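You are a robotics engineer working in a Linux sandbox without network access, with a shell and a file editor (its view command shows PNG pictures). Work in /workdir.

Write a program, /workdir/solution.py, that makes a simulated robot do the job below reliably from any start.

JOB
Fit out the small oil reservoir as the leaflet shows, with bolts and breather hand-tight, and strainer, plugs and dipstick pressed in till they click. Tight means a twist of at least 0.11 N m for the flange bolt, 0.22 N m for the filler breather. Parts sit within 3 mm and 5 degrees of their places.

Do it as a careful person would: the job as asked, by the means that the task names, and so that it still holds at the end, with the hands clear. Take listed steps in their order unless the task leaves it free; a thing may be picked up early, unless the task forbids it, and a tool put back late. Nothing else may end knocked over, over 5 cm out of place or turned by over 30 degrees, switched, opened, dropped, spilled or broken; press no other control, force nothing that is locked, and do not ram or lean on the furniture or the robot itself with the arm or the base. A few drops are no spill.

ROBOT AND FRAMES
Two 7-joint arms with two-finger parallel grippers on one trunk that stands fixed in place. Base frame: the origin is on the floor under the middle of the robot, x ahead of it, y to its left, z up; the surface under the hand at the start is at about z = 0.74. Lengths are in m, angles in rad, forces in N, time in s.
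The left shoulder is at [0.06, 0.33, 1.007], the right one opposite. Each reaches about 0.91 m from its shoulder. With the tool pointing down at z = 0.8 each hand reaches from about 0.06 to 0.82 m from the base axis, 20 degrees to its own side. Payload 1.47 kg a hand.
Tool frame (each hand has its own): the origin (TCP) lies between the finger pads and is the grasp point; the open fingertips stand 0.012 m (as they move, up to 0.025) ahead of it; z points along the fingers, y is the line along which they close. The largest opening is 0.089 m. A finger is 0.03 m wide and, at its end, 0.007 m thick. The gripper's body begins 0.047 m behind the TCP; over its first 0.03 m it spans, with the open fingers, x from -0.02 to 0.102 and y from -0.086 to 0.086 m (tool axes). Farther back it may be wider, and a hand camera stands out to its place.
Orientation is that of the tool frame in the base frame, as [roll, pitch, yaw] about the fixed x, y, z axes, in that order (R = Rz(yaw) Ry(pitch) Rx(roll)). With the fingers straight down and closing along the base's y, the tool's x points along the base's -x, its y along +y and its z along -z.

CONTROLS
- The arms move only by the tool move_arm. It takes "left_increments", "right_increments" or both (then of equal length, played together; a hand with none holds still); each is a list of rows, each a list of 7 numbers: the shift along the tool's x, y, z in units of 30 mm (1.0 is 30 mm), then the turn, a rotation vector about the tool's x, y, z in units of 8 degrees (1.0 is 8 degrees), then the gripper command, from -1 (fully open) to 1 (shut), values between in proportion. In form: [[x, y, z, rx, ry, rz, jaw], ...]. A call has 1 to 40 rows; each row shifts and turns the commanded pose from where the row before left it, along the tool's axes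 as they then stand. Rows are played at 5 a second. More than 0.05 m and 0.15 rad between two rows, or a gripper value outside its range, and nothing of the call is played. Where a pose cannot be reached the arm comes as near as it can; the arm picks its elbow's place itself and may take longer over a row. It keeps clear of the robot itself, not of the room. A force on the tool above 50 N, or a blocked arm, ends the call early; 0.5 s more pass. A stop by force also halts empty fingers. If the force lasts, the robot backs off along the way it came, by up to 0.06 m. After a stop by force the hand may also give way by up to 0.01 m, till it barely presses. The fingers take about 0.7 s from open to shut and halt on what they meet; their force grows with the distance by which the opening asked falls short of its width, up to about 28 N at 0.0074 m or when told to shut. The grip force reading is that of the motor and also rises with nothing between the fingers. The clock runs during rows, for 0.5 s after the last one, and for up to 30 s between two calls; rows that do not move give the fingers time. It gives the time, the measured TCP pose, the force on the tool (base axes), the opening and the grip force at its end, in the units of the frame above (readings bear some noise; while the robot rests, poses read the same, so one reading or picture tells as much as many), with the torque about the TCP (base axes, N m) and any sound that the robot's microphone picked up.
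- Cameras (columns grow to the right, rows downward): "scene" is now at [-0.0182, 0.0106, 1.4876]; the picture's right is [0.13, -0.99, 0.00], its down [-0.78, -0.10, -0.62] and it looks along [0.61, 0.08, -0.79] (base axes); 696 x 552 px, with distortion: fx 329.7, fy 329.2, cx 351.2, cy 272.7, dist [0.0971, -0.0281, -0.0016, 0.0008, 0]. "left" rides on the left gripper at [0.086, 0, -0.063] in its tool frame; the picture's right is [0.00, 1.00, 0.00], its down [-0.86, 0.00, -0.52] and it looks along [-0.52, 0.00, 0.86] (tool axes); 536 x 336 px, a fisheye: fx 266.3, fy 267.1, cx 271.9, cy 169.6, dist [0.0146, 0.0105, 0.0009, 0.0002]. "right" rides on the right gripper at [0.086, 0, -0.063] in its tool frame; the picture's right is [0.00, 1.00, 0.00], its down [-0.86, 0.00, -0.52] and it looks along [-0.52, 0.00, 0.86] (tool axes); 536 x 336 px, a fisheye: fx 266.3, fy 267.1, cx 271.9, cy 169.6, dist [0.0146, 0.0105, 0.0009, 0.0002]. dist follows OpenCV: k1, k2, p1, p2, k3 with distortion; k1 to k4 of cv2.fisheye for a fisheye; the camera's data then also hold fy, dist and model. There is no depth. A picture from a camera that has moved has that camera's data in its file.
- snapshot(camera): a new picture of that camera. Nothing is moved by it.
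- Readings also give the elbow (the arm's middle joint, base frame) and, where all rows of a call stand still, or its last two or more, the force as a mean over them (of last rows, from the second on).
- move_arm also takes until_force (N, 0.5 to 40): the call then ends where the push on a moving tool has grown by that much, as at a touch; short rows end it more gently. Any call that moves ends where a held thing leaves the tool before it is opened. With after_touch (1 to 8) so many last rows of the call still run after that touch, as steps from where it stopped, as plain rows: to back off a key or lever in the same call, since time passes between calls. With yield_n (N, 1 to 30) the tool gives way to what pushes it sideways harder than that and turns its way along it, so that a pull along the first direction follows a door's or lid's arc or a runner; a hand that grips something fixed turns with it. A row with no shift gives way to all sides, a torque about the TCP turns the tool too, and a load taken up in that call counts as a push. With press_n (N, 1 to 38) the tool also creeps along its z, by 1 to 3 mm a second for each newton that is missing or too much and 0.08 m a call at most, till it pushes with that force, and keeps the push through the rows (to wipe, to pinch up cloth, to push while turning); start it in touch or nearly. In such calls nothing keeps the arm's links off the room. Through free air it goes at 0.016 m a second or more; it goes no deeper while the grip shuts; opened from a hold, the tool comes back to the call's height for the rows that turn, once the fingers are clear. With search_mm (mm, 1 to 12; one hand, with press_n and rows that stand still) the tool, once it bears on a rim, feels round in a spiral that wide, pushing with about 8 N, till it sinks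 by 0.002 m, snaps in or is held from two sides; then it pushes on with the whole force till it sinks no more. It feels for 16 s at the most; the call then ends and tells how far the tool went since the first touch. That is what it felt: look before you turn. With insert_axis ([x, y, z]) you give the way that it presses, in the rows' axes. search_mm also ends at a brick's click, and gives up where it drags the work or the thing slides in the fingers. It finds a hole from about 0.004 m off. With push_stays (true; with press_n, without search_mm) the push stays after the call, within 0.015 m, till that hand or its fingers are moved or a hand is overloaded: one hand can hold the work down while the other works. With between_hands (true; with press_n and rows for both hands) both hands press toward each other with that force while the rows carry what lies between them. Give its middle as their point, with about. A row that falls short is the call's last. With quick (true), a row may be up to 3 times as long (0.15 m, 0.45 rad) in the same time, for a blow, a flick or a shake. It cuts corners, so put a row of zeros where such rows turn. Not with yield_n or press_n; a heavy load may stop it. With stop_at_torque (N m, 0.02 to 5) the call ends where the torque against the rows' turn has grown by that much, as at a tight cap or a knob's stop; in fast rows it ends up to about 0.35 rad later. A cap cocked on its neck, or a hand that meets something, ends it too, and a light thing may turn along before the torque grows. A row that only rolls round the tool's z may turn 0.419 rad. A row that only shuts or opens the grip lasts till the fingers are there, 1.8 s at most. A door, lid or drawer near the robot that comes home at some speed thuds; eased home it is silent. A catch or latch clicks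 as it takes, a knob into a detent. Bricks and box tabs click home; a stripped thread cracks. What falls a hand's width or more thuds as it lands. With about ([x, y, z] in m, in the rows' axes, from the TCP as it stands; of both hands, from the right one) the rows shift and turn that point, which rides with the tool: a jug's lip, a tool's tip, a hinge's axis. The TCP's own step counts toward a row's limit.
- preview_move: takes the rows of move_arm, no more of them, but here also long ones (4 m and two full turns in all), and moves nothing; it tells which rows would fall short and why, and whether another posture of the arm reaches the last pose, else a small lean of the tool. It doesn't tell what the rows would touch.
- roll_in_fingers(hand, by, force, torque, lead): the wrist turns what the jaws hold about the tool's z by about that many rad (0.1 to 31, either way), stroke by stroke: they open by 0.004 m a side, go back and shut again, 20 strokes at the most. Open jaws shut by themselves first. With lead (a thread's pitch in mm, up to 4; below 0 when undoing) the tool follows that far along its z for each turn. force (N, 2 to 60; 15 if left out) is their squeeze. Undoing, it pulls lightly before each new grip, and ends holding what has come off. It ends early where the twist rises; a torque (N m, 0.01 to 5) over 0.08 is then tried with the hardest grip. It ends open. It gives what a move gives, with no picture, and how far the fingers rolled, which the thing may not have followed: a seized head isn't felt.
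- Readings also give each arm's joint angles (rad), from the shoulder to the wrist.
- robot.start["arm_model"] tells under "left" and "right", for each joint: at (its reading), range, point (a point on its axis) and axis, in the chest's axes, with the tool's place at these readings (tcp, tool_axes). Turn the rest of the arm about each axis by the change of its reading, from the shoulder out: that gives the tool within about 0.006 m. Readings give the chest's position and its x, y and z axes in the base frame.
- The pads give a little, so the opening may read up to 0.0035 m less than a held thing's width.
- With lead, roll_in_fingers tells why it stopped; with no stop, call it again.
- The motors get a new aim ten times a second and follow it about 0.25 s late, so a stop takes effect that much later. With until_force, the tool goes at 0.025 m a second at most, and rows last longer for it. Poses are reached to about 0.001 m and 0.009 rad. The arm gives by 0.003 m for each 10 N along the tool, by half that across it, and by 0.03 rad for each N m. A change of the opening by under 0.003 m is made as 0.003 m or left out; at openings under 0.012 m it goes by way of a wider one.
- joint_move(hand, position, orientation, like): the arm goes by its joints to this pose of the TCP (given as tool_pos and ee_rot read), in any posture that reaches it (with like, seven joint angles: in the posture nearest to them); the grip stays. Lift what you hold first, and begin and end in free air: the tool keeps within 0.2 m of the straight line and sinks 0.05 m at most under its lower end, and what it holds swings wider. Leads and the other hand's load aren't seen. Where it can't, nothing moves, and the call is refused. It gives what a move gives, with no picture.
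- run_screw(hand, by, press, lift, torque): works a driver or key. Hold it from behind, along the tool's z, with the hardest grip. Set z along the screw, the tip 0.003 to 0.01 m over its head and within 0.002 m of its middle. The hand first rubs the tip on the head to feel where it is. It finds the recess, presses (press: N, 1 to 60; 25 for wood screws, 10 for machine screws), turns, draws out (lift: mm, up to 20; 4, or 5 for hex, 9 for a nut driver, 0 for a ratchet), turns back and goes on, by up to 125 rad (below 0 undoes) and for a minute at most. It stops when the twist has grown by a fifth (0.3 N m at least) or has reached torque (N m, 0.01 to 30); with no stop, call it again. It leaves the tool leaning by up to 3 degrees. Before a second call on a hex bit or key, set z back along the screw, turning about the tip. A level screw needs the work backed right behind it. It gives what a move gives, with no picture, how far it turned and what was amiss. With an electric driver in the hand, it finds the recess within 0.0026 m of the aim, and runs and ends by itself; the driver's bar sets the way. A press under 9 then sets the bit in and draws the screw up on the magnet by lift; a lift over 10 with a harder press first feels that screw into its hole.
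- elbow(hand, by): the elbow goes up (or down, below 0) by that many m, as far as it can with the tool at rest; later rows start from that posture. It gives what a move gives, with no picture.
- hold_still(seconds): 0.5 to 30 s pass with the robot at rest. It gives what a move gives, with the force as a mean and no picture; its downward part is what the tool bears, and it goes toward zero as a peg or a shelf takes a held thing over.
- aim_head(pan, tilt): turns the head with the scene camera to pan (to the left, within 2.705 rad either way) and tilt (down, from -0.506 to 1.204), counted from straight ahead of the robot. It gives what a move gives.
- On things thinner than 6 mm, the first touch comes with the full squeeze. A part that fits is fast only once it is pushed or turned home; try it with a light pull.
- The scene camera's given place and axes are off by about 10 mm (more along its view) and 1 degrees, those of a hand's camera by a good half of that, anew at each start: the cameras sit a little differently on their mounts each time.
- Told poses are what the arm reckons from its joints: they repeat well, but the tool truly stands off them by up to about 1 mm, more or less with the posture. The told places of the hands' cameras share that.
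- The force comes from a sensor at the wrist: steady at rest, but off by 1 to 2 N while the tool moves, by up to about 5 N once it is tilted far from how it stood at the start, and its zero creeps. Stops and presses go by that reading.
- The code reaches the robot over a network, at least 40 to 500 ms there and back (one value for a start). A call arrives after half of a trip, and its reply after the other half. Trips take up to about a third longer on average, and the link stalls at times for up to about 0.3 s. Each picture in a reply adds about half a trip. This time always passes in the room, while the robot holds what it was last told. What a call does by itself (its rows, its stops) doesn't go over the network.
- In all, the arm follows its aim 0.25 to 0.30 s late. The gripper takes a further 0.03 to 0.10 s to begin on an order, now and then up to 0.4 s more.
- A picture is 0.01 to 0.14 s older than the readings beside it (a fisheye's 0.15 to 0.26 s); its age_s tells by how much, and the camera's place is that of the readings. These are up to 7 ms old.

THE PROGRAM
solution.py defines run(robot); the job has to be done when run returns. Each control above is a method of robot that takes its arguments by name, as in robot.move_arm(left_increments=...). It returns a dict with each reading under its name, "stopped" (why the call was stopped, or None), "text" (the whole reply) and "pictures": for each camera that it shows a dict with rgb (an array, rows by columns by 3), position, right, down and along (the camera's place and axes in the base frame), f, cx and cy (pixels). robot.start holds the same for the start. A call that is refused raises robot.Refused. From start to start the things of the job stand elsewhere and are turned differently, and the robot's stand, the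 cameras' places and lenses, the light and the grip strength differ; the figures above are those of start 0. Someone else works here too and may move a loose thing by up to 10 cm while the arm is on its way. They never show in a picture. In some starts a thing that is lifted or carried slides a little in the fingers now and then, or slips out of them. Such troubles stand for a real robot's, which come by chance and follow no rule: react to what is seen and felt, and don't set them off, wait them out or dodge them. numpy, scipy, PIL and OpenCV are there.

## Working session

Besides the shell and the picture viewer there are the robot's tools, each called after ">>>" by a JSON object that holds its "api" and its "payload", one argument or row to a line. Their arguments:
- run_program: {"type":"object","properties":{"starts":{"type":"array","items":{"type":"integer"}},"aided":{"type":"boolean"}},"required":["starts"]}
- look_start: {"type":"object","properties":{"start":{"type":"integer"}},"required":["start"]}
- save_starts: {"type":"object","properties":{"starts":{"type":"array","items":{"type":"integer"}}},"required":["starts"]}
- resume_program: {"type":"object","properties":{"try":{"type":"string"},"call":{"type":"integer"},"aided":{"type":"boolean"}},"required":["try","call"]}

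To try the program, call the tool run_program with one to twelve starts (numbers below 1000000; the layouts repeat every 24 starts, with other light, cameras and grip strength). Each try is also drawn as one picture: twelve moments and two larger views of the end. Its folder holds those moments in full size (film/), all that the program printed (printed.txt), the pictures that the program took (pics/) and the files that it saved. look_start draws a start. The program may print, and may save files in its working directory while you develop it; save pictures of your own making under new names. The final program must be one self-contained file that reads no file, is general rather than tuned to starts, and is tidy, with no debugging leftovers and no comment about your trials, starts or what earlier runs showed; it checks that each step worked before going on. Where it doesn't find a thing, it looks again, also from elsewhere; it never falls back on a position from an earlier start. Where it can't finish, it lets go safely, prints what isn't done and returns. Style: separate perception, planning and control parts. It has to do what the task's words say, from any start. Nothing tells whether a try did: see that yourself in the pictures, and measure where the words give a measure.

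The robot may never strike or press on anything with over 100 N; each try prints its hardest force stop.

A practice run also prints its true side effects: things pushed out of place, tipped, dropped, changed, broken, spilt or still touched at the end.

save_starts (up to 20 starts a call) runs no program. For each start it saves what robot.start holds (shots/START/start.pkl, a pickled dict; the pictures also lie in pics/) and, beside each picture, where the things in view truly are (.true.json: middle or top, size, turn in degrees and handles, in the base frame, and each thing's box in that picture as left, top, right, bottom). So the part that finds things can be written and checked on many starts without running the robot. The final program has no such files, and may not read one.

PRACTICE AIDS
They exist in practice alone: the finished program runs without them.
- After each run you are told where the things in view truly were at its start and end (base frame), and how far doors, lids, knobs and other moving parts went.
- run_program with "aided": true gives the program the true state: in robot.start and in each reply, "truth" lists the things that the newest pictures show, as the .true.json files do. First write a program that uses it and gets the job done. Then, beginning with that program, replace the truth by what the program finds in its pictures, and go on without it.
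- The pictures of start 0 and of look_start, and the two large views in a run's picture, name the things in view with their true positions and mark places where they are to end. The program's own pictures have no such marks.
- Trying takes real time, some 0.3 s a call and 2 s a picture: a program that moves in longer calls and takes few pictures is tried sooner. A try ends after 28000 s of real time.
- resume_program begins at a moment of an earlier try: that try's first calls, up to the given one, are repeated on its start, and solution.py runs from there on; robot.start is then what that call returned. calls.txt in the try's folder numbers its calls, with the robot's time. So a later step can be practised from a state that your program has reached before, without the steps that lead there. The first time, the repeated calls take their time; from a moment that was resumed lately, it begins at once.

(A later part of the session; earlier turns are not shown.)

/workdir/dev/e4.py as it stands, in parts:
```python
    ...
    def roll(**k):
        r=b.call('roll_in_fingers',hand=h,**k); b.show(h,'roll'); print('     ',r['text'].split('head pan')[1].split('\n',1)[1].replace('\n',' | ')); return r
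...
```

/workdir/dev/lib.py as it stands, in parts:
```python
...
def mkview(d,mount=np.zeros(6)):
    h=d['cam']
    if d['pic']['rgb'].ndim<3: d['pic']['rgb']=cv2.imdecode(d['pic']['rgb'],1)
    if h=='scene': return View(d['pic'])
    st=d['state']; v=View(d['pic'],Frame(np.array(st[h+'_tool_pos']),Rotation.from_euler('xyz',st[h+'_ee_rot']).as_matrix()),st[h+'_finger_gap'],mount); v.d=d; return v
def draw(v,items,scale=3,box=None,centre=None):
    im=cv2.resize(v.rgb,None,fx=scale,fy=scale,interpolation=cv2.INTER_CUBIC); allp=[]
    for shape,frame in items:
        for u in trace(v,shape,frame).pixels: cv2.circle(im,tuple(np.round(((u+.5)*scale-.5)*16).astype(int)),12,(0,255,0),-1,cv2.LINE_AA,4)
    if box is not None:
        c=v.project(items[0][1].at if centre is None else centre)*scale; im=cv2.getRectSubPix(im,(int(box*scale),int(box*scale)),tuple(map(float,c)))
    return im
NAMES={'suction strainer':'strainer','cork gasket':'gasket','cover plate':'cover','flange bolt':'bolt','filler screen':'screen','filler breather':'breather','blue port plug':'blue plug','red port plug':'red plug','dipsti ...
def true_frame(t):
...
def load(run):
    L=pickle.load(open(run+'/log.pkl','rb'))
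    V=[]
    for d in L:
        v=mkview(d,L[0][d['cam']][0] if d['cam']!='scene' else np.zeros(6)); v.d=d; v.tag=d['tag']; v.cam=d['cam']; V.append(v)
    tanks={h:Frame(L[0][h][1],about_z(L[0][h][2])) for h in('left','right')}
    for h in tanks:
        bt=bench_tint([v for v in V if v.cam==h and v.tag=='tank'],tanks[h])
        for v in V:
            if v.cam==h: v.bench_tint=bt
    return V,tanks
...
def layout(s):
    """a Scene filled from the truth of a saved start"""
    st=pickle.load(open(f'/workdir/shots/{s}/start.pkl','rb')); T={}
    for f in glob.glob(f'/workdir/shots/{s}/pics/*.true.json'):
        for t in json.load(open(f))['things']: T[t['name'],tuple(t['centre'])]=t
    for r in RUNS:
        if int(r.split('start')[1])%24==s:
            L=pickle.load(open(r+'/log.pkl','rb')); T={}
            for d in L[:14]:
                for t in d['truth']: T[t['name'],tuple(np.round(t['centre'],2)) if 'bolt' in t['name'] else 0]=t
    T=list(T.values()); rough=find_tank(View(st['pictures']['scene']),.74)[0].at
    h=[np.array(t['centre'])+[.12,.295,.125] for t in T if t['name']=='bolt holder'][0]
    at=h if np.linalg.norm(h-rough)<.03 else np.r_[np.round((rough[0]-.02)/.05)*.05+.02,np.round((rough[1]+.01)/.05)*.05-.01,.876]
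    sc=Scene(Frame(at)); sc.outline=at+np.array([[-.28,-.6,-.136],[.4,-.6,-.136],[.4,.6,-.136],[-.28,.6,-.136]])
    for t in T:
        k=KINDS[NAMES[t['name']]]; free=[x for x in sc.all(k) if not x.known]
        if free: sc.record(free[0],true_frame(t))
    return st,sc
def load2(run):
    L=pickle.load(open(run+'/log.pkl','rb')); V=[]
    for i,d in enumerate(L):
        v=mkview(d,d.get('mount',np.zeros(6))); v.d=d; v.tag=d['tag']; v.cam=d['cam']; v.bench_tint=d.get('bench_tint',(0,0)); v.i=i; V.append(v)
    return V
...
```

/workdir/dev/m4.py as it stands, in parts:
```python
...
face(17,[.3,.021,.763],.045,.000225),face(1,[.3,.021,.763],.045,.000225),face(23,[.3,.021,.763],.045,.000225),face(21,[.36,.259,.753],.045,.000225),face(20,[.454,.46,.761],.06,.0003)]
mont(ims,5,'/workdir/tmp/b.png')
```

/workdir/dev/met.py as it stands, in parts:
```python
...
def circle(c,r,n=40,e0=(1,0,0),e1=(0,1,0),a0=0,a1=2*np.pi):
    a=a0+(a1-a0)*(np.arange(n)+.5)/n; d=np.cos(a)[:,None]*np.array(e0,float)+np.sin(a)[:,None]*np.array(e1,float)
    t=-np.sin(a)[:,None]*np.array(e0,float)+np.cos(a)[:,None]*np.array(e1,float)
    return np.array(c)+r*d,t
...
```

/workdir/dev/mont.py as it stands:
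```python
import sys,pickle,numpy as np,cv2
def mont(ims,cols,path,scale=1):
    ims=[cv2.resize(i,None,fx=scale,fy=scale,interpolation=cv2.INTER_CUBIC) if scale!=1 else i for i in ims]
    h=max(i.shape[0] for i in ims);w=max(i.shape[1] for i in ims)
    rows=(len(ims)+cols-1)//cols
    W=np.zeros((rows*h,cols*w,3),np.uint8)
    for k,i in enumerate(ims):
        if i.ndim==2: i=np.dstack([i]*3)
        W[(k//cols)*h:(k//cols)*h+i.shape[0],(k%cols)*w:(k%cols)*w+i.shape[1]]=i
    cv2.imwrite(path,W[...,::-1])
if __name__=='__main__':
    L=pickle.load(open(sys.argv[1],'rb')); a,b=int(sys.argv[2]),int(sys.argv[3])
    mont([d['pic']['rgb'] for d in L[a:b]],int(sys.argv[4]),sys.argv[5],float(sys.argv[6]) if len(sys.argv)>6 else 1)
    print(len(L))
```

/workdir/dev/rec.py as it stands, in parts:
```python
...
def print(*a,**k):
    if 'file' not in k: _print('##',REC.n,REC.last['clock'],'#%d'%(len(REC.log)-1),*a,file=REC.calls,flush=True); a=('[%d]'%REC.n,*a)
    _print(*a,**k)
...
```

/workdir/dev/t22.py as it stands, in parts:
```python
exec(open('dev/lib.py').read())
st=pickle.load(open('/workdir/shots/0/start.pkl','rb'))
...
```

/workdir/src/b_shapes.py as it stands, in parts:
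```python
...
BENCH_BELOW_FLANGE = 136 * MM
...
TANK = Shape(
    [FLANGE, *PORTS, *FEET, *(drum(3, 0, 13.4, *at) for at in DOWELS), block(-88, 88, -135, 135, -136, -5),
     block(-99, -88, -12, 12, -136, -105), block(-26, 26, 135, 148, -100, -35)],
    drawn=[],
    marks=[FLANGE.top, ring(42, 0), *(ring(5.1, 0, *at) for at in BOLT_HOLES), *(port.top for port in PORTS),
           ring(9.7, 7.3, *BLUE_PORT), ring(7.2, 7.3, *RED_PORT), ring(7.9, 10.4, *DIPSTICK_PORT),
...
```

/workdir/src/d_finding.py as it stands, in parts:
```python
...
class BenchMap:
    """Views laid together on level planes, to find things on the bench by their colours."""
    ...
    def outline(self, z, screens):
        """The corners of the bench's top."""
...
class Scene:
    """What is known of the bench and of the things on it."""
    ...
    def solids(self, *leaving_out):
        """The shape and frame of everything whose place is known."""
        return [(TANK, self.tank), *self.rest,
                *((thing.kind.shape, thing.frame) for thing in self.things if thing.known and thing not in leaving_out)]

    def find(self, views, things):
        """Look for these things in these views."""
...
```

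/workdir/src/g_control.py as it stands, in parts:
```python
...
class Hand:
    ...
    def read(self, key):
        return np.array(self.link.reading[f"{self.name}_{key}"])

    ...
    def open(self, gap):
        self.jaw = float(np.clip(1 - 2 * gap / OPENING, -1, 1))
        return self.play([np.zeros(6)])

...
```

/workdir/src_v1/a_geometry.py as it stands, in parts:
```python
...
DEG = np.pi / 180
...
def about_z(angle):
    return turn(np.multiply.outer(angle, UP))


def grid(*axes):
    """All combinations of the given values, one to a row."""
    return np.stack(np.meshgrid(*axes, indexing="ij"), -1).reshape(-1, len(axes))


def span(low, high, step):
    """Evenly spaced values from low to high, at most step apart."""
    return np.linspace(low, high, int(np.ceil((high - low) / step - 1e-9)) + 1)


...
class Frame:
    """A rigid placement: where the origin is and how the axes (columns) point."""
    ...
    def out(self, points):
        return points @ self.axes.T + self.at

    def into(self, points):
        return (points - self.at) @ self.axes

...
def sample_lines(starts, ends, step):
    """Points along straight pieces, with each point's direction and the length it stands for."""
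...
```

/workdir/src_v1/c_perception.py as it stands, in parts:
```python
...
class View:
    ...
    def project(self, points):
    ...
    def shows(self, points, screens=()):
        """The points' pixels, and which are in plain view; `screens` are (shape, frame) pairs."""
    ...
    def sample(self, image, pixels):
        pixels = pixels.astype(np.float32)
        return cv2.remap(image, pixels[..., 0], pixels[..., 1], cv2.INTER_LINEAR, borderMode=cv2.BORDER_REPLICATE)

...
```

View /workdir/tmp/a.png

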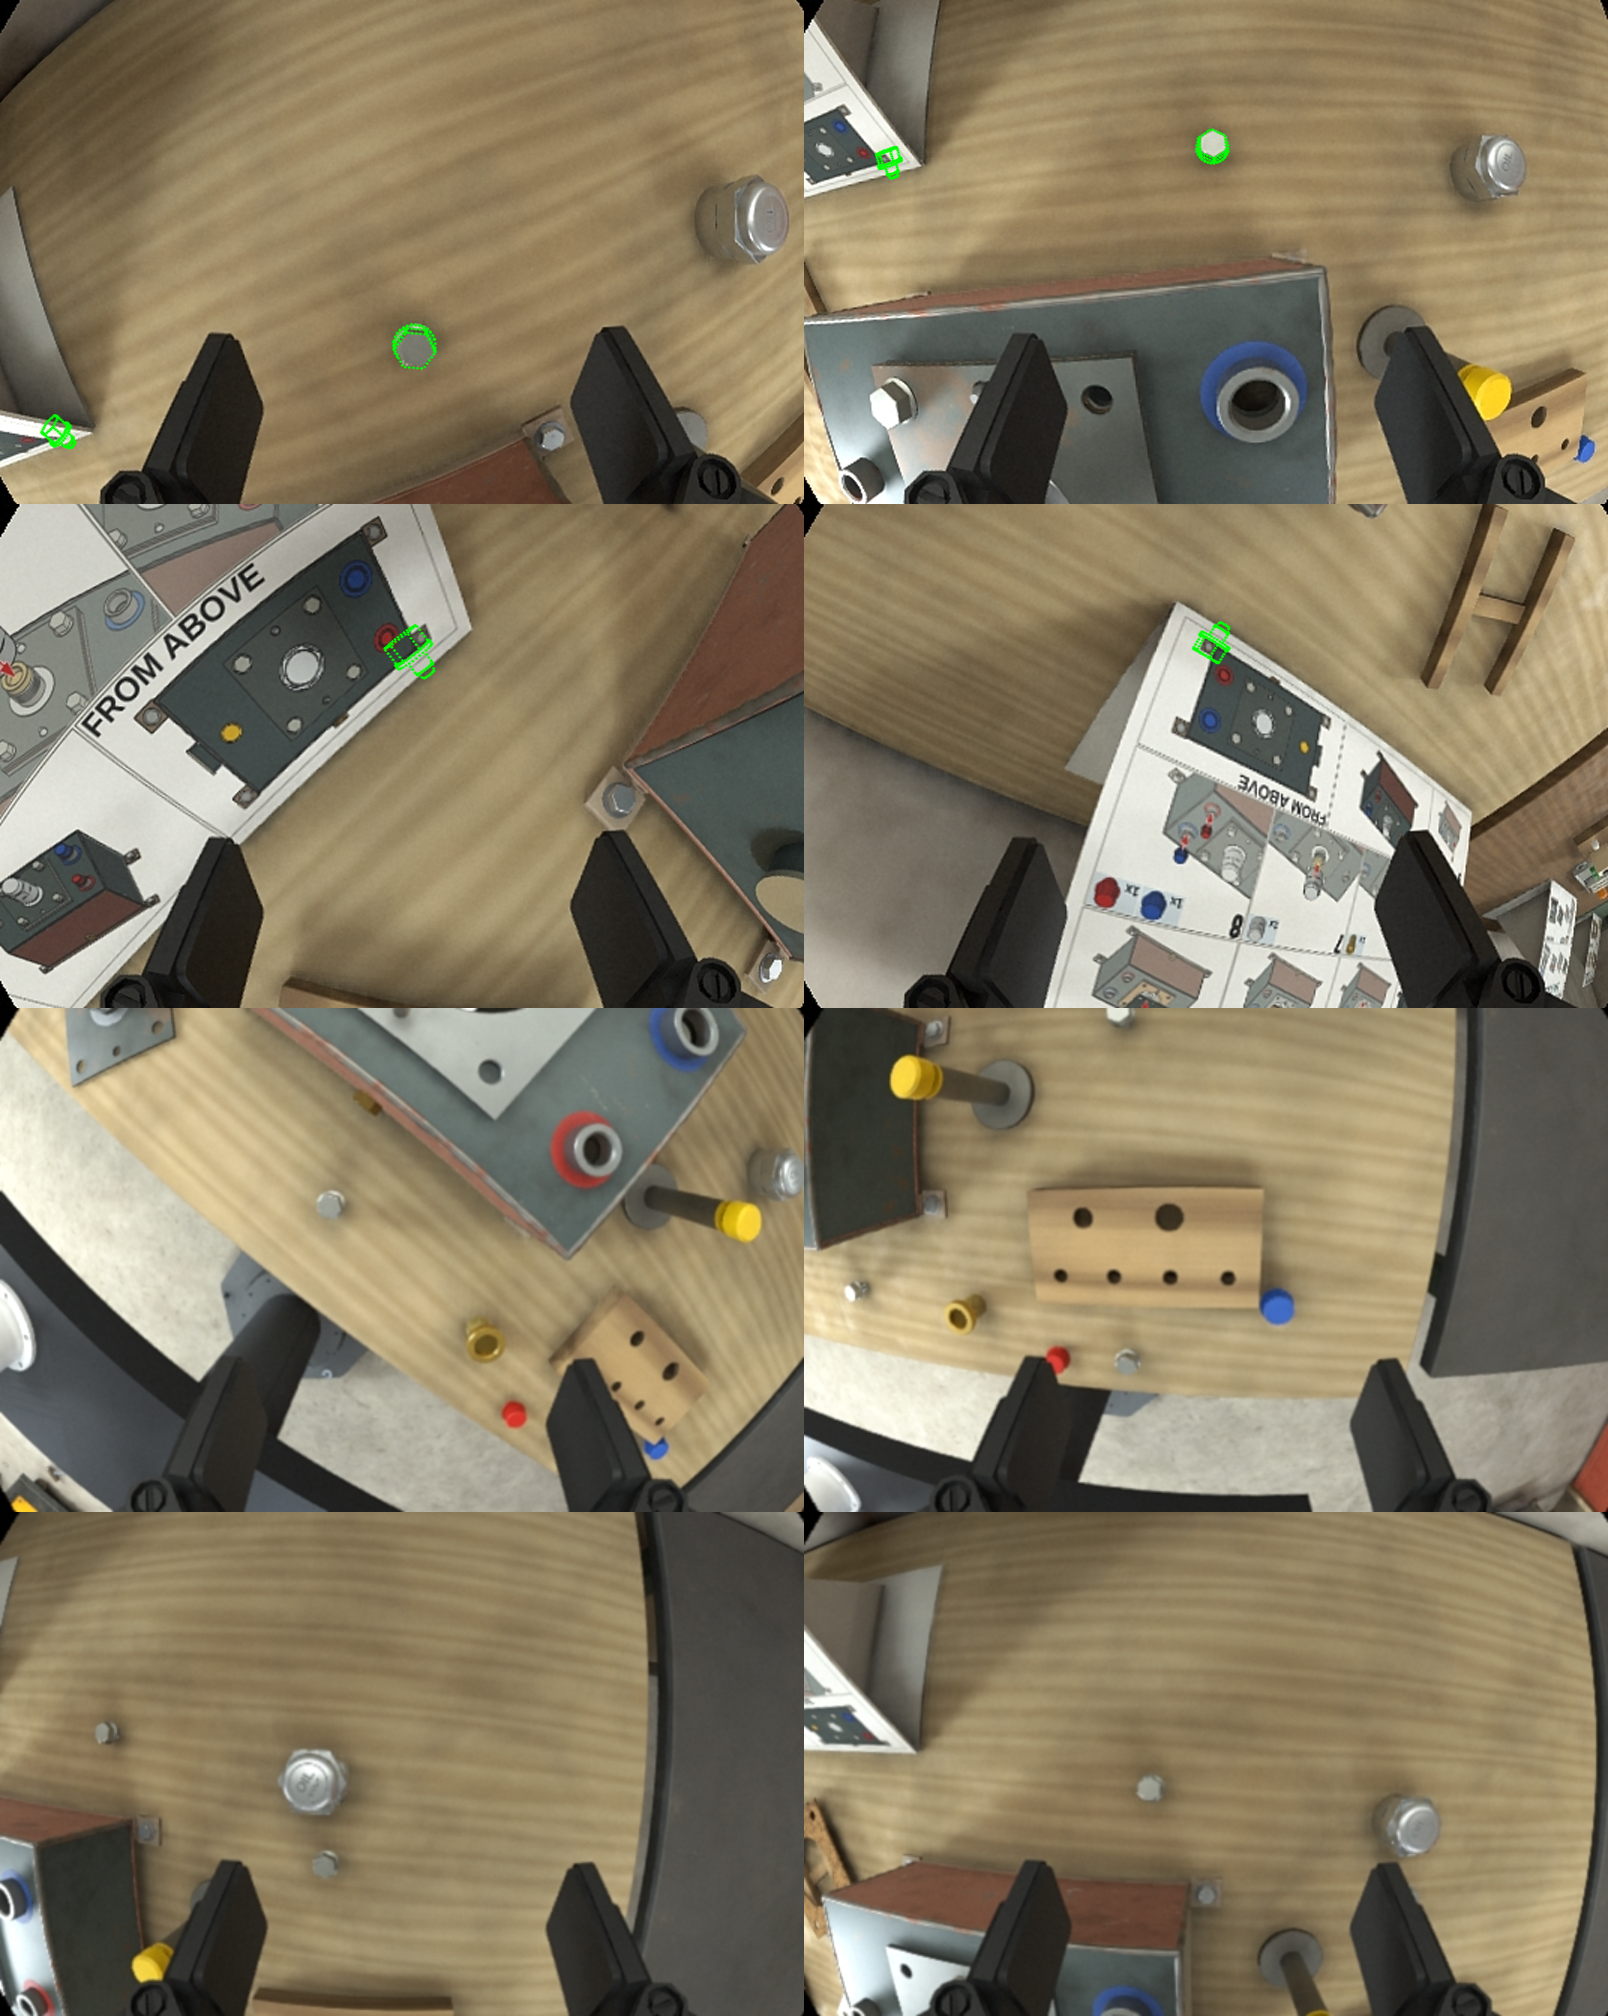

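```bash
cd /workdir && cat > dev/t23.py <<'EOF'
exec(open('dev/lib.py').read())
def truths(V):
    T={}
    for v in V:
        for t in v.d['truth'] or []:
            n=NAMES.get(t['name'])
            if n and not any(k[0]==n and np.linalg.norm(np.array(k[1])-t['centre'])<.005 for k in T): T[n,tuple(t['centre'])]=t
    return T
for run in sys.argv[1:]:
    L=pickle.load(open(run+'/log.pkl','rb'))
    k=next(i for i,d in enumerate(L) if d.get('things'))
    V=[mkview(d,d.get('mount',np.zeros(6))) for d in L[:k+1]]
    for v,d in zip(V,L): v.d=d; v.bench_tint=d.get('bench_tint',(0,0))
    T=truths(V[:k]); out=[]
    for n,at,ax,known in L[k]['things']:
        n=n.replace('dipstick stand','stand')
        c=[t for (m,_),t in T.items() if m==n]
        t=min(c,key=lambda t:np.linalg.norm(t['centre']-at)); e=(at-t['centre'])*1e3
        if np.linalg.norm(e)>4 or n=='leaflet': out.append('%s %s'%(n,np.round(e).tolist())+(' yaw %.0f/%s'%(Frame(at,ax).yaw/DEG,t['yaw']) if n=='leaflet' else ''))
    print(run[-3:],k,len(L[k]['things']),out)
EOF
python3 dev/t23.py runs/021_*
```

```text
120 17 15 ['leaflet [1.0, 35.0, -1.0] yaw -92/-92.0', 'bolt [34.0, 253.0, 0.0]']
121 17 15 ['leaflet [-1.0, -1.0, -0.0] yaw -81/-81.0']
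122 17 15 ['leaflet [-1.0, -1.0, -0.0] yaw -82/-82.0', 'strainer [-3.0, -4.0, -0.0]']
123 17 15 ['leaflet [-0.0, -1.0, -0.0] yaw -97/-97.0']
124 17 15 ['leaflet [-0.0, 1.0, -1.0] yaw -90/-90.0']
125 17 15 ['leaflet [1.0, 0.0, -0.0] yaw -84/-84.0']
126 17 15 ['leaflet [1.0, 2.0, -1.0] yaw -101/-102.0']
127 17 15 ['leaflet [0.0, 1.0, -0.0] yaw -93/-94.0']
128 17 11 ['strainer [262.0, -639.0, 20.0]', 'bolt [-111.0, -292.0, 0.0]', 'bolt [20.0, -315.0, 1.0]', 'bolt [-3.0, -329.0, 0.0]']
129 17 15 ['leaflet [1.0, 1.0, -0.0] yaw -89/-89.0']
130 17 15 ['leaflet [-0.0, 0.0, -1.0] yaw -90/-91.0']
131 17 15 ['leaflet [1.0, 1.0, -2.0] yaw -86/-87.0']
```

```bash
cd /workdir && cat > dev/t24.py <<'EOF'
exec(open('dev/lib.py').read())
def survey(run):
    L=pickle.load(open(run+'/log.pkl','rb'))
    k=next(i for i,d in enumerate(L) if d.get('things'))
    V=[mkview(d,d.get('mount',np.zeros(6))) for d in L[:k]]
    for v,d in zip(V,L): v.d=d; v.bench_tint=d.get('bench_tint',(0,0))
    T={}
    for v in V:
        for t in v.d['truth'] or []:
            n=NAMES.get(t['name'])
            if n and not any(k_[0]==n and np.linalg.norm(np.array(k_[1])-t['centre'])<.005 for k_ in T): T[n,tuple(t['centre'])]=t
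    tank=V[-1].d['tank']
    return V[-8:],Frame(tank[0],about_z(tank[1])),T,V
if __name__=='__main__':
    run=sys.argv[1]
    V,tank,T,A=survey(run); sc=Scene(tank); sc.find(V,sc.things)
    print(tank.at,sc.outline,[v.bench_tint for v in V[::4]]); print(list(T))
    ims=[]
    for v in V:
        im=draw(v,[(t.kind.shape,t.frame) for t in sc.things if t.known],scale=1.5)
        rim=sample_lines(sc.outline,np.roll(sc.outline,-1,0),.005)[0]
        for u in v.project(rim): cv2.circle(im,tuple(np.round(u*1.5).astype(int)),1,(255,0,0),-1)
        ims.append(im)
    cv2.imwrite('/workdir/tmp/a.png',np.vstack([np.hstack(ims[i:i+2]) for i in (0,2,4,6)])[...,::-1])
EOF
python3 dev/t24.py runs/021_start128
```

```text
[ 0.5707 -0.0102  0.8767] [[ 0.3212 -0.0613  0.7407]
 [ 0.3248 -0.6217  0.7407]
 [ 0.9702 -0.6176  0.7407]
 [ 0.9666 -0.0572  0.7407]] [array([ 0.23, -0.08], dtype=float32), array([ 0.3918, -0.1411], dtype=float32)]
[('gasket', (0.664, 0.239, 0.755)), ('cover', (0.395, 0.083, 0.753)), ('screen', (0.725, -0.174, 0.758)), ('strainer', (0.441, 0.261, 0.761)), ('bolt', (0.368, -0.054, 0.752)), ('bolt', (0.372, -0.297, 0.752)), ('bolt', (0.535, -0.321, 0.752)), ('bolt', (0.378, -0.139, 0.752)), ('breather', (0.7, -0.382, 0.763)), ('red plug', (0.451, -0.106, 0.752)), ('blue plug', (0.649, -0.184, 0.752)), ('dipstick', (0.563, -0.171, 0.808)), ('stand', (0.563, -0.171, 0.79)), ('rest', (0.664, 0.239, 0.747)), ('holder', (0.45, -0.305, 0.751)), ('leaflet', (0.87, 0.343, 0.873))]
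```

View /workdir/tmp/a.png

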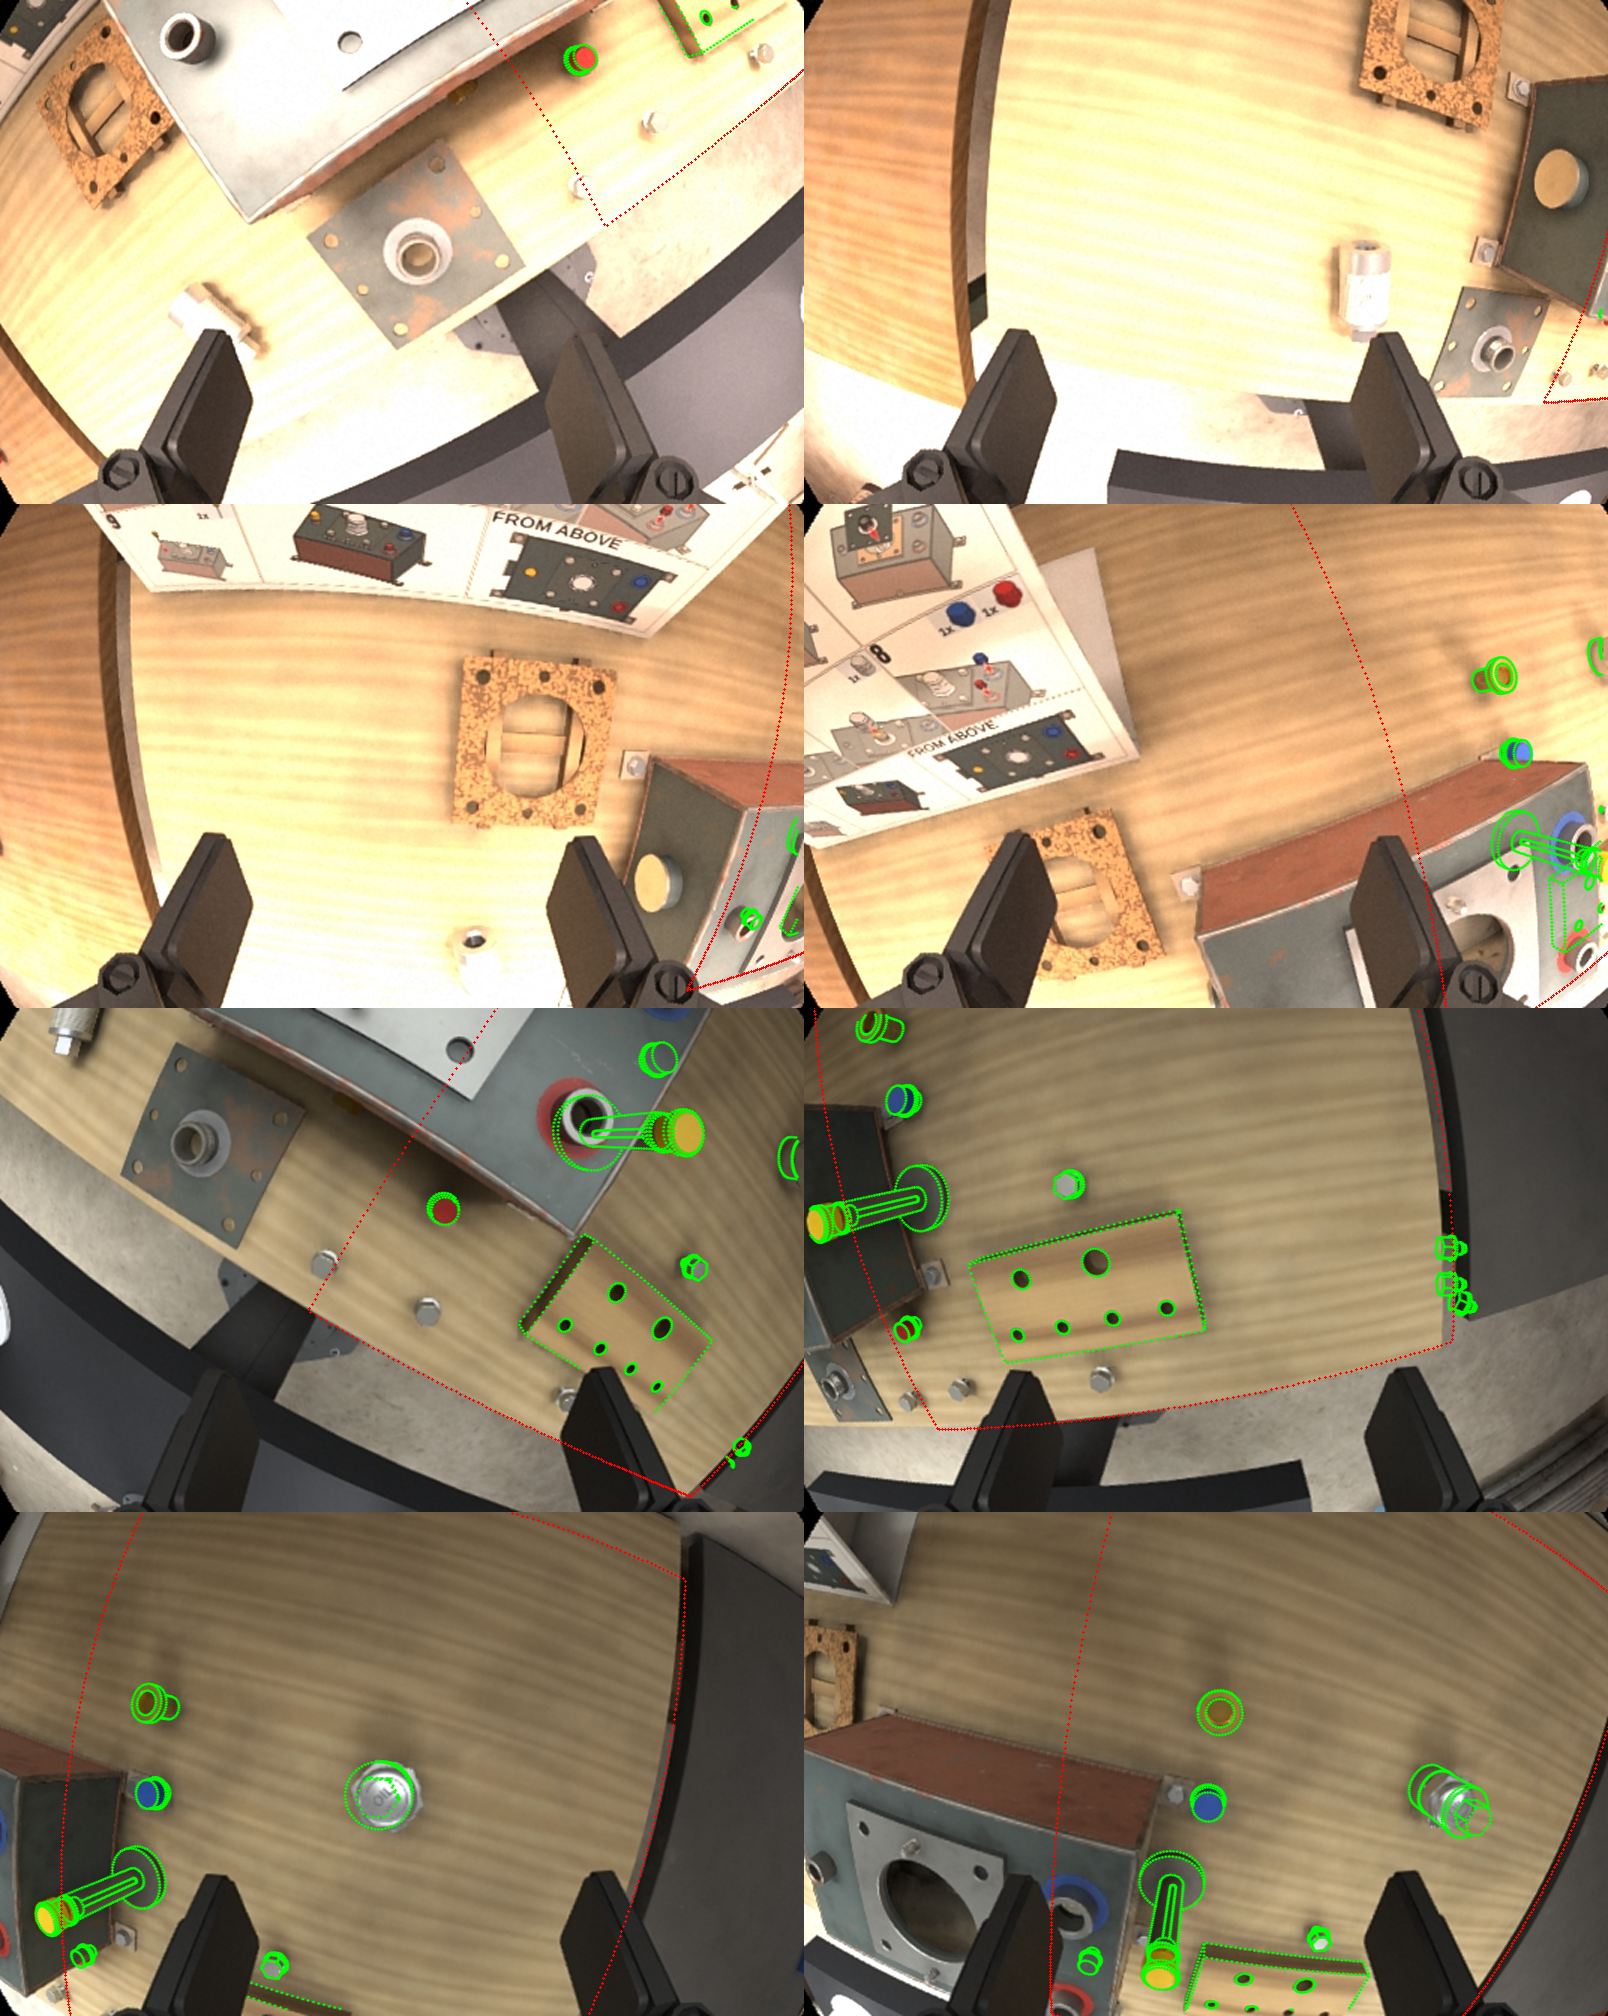

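```bash
cd /workdir && ls runs | tr '\n' ' '; ls shots | tr '\n' ' '; cat > dev/t25.py <<'EOF'
__name__='x'; exec(open('dev/t24.py').read())
for run in sorted(glob.glob('runs/021_*')):
    V,tank,T,A=survey(run); sc=Scene(tank)
    o=BenchMap(V,tank.at-[0.6,0.9,0],tank.at+[0.6,0.9,0]).outline(sc.z,sc.solids())
    o=tank.into(o)
    pts=tank.out(grid(span(-0.22,0.22,0.01),span(-0.45,0.45,0.01),[-BENCH_BELOW_FLANGE])); s=''
    for h in('left','right'):
        C=[]
        for v in V:
            if v.d['cam']==h:
                px,sh=v.shows(pts,[(TANK,tank)]); C.append(v.sample(v.rgb,px[None])[0,sh])
        C=np.vstack(C); s+=' %s %s sat %.2f'%(h[0],np.median(C,0).astype(int).tolist(),(C.max(1)>250).mean())
    print(run[-3:],np.round(o.min(0)[:2],3),np.round(o.max(0)[:2],3),s)
EOF
python3 dev/t25.py
```

```text
003_start2 004_start2 005_start2 006_start2 007_start2 008_start2 009_start2 010_start2 011_start2 012_start2 012_start26 012_start50 012_start74 013_start2 014_start0 014_start1 015_start2 016_start100 016_start101 016_start102 016_start103 016_start104 016_start105 016_start107 016_start111 016_start113 016_start117 016_start119 016_start99 017_start21 018_start2 019_start2 020_start2 021_start120 021_start121 021_start122 021_start123 021_start124 021_start125 021_start126 021_start127 021_start128 021_start129 021_start130 021_start131 0 1 10 11 12 13 14 15 16 17 18 19 2 20 21 22 23 3 4 5 6 7 8 9 120 [-0.246 -0.606] [0.442 0.596]  l [178, 156, 117] sat 0.01 r [154, 137, 101] sat 0.00
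121 [-0.252 -0.603] [0.441 0.601]  l [181, 147, 102] sat 0.01 r [161, 140, 101] sat 0.00
122 [-0.256 -0.612] [0.459 0.604]  l [174, 149, 110] sat 0.00 r [160, 133, 97] sat 0.00
123 [-0.251 -0.606] [0.441 0.597]  l [125, 121, 93] sat 0.00 r [132, 114, 82] sat 0.00
124 [-0.261 -0.606] [0.416 0.609]  l [134, 109, 80] sat 0.00 r [127, 106, 75] sat 0.00
125 [-0.252 -0.6  ] [0.438 0.603]  l [122, 105, 78] sat 0.00 r [147, 125, 91] sat 0.01
126 [-0.252 -0.6  ] [0.476 0.599]  l [150, 131, 100] sat 0.00 r [132, 119, 91] sat 0.00
127 [-0.249 -0.606] [0.436 0.616]  l [150, 128, 96] sat 0.00 r [164, 137, 96] sat 0.00
128 [-0.249 -0.613] [ 0.465 -0.045]  l [253, 212, 155] sat 0.60 r [140, 120, 90] sat 0.00
129 [-0.252 -0.607] [0.472 0.617]  l [184, 159, 124] sat 0.00 r [149, 136, 107] sat 0.00
130 [-0.253 -0.607] [0.454 0.602]  l [140, 117, 90] sat 0.00 r [141, 125, 93] sat 0.00
131 [-0.251 -0.604] [0.471 0.617]  l [168, 148, 109] sat 0.00 r [180, 159, 116] sat 0.04
```

>>> {"api": "save_starts", "payload": {
  "starts": [200,201,202,203,204,205,206,207,208,209,210,211,212,213,214,215,216,217,218,219]
}}

```text
shots/200: start.pkl, pics/000_scene.true.json, pics/000_right.true.json, pics/000_left.true.json
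shots/201: start.pkl, pics/000_scene.true.json, pics/000_right.true.json, pics/000_left.true.json
shots/202: start.pkl, pics/000_scene.true.json, pics/000_right.true.json, pics/000_left.true.json
shots/203: start.pkl, pics/000_scene.true.json, pics/000_right.true.json, pics/000_left.true.json
shots/204: start.pkl, pics/000_scene.true.json, pics/000_right.true.json, pics/000_left.true.json
shots/205: start.pkl, pics/000_scene.true.json, pics/000_right.true.json, pics/000_left.true.json
shots/206: start.pkl, pics/000_scene.true.json, pics/000_right.true.json, pics/000_left.true.json
shots/207: start.pkl, pics/000_scene.true.json, pics/000_right.true.json, pics/000_left.true.json
shots/208: start.pkl, pics/000_scene.true.json, pics/000_right.true.json, pics/000_left.true.json
shots/209: start.pkl, pics/000_scene.true.json, pics/000_right.true.json, pics/000_left.true.json
shots/210: start.pkl, pics/000_scene.true.json, pics/000_right.true.json, pics/000_left.true.json
shots/211: start.pkl, pics/000_scene.true.json, pics/000_right.true.json, pics/000_left.true.json
shots/212: start.pkl, pics/000_scene.true.json, pics/000_right.true.json, pics/000_left.true.json
shots/213: start.pkl, pics/000_scene.true.json, pics/000_right.true.json, pics/000_left.true.json
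shots/214: start.pkl, pics/000_scene.true.json, pics/000_right.true.json, pics/000_left.true.json
shots/215: start.pkl, pics/000_scene.true.json, pics/000_right.true.json, pics/000_left.true.json
shots/216: start.pkl, pics/000_scene.true.json, pics/000_right.true.json, pics/000_left.true.json
shots/217: start.pkl, pics/000_scene.true.json, pics/000_right.true.json, pics/000_left.true.json
shots/218: start.pkl, pics/000_scene.true.json, pics/000_right.true.json, pics/000_left.true.json
shots/219: start.pkl, pics/000_scene.true.json, pics/000_right.true.json, pics/000_left.true.json
```

>>> {"api": "save_starts", "payload": {
  "starts": [220,221,222,223,224,225,226,227,228,229,230,231,232,233,234,235,236,237,238,239]
}}

```text
shots/220: start.pkl, pics/000_scene.true.json, pics/000_right.true.json, pics/000_left.true.json
shots/221: start.pkl, pics/000_scene.true.json, pics/000_right.true.json, pics/000_left.true.json
shots/222: start.pkl, pics/000_scene.true.json, pics/000_right.true.json, pics/000_left.true.json
shots/223: start.pkl, pics/000_scene.true.json, pics/000_right.true.json, pics/000_left.true.json
shots/224: start.pkl, pics/000_scene.true.json, pics/000_right.true.json, pics/000_left.true.json
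shots/225: start.pkl, pics/000_scene.true.json, pics/000_right.true.json, pics/000_left.true.json
shots/226: start.pkl, pics/000_scene.true.json, pics/000_right.true.json, pics/000_left.true.json
shots/227: start.pkl, pics/000_scene.true.json, pics/000_right.true.json, pics/000_left.true.json
shots/228: start.pkl, pics/000_scene.true.json, pics/000_right.true.json, pics/000_left.true.json
shots/229: start.pkl, pics/000_scene.true.json, pics/000_right.true.json, pics/000_left.true.json
shots/230: start.pkl, pics/000_scene.true.json, pics/000_right.true.json, pics/000_left.true.json
shots/231: start.pkl, pics/000_scene.true.json, pics/000_right.true.json, pics/000_left.true.json
shots/232: start.pkl, pics/000_scene.true.json, pics/000_right.true.json, pics/000_left.true.json
shots/233: start.pkl, pics/000_scene.true.json, pics/000_right.true.json, pics/000_left.true.json
shots/234: start.pkl, pics/000_scene.true.json, pics/000_right.true.json, pics/000_left.true.json
shots/235: start.pkl, pics/000_scene.true.json, pics/000_right.true.json, pics/000_left.true.json
shots/236: start.pkl, pics/000_scene.true.json, pics/000_right.true.json, pics/000_left.true.json
shots/237: start.pkl, pics/000_scene.true.json, pics/000_right.true.json, pics/000_left.true.json
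shots/238: start.pkl, pics/000_scene.true.json, pics/000_right.true.json, pics/000_left.true.json
shots/239: start.pkl, pics/000_scene.true.json, pics/000_right.true.json, pics/000_left.true.json
```

```bash
cd /workdir && cat > dev/t26.py <<'EOF'
exec(open('dev/lib.py').read())
ims=[]
L=pickle.load(open('runs/021_start128/log.pkl','rb'))
for s in [*range(200,240)]:
    st=pickle.load(open(f'shots/{s}/start.pkl','rb'))
    ims.append(np.vstack([cv2.putText(cv2.resize(st['pictures'][c]['rgb'],(200,125),interpolation=cv2.INTER_AREA),f'{s}{c[0]}',(2,12),0,.45,(255,0,0),1) for c in('left','right','scene')]))
cv2.imwrite('tmp/a.png',np.vstack([np.hstack(ims[i:i+10]) for i in range(0,40,10)])[...,::-1])
V=load2('runs/021_start128')
cv2.imwrite('tmp/b.png',np.vstack([np.hstack([cv2.resize(v.rgb,(268,168),interpolation=cv2.INTER_AREA) for v in V[i:i+7]]) for i in range(0,35,7)])[...,::-1])
print([ (v.i,v.cam[0]) for v in V[:35]])
EOF
python3 dev/t26.py; ls runs/021_start128 runs/021_start128/pics | head -20
```

```text
[(0, 's'), (1, 'l'), (2, 'l'), (3, 'l'), (4, 'l'), (5, 'r'), (6, 'r'), (7, 'r'), (8, 'r'), (9, 'l'), (10, 'l'), (11, 'l'), (12, 'l'), (13, 'r'), (14, 'r'), (15, 'r'), (16, 'r'), (17, 'l'), (18, 'l'), (19, 'l'), (20, 'l'), (21, 'r'), (22, 'r'), (23, 'r'), (24, 'r'), (25, 'l'), (26, 'l'), (27, 'l'), (28, 'l'), (29, 'r'), (30, 'r'), (31, 'r'), (32, 'r'), (33, 'r'), (34, 'r')]
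runs/021_start128:
calls.txt
film
film.png
log.pkl
pics
printed.txt
solution.py
trace.txt

runs/021_start128/pics:
000_left.json
000_left.png
000_right.json
000_right.png
000_scene.json
000_scene.png
005_scene.json
005_scene.png
009_left.json
```

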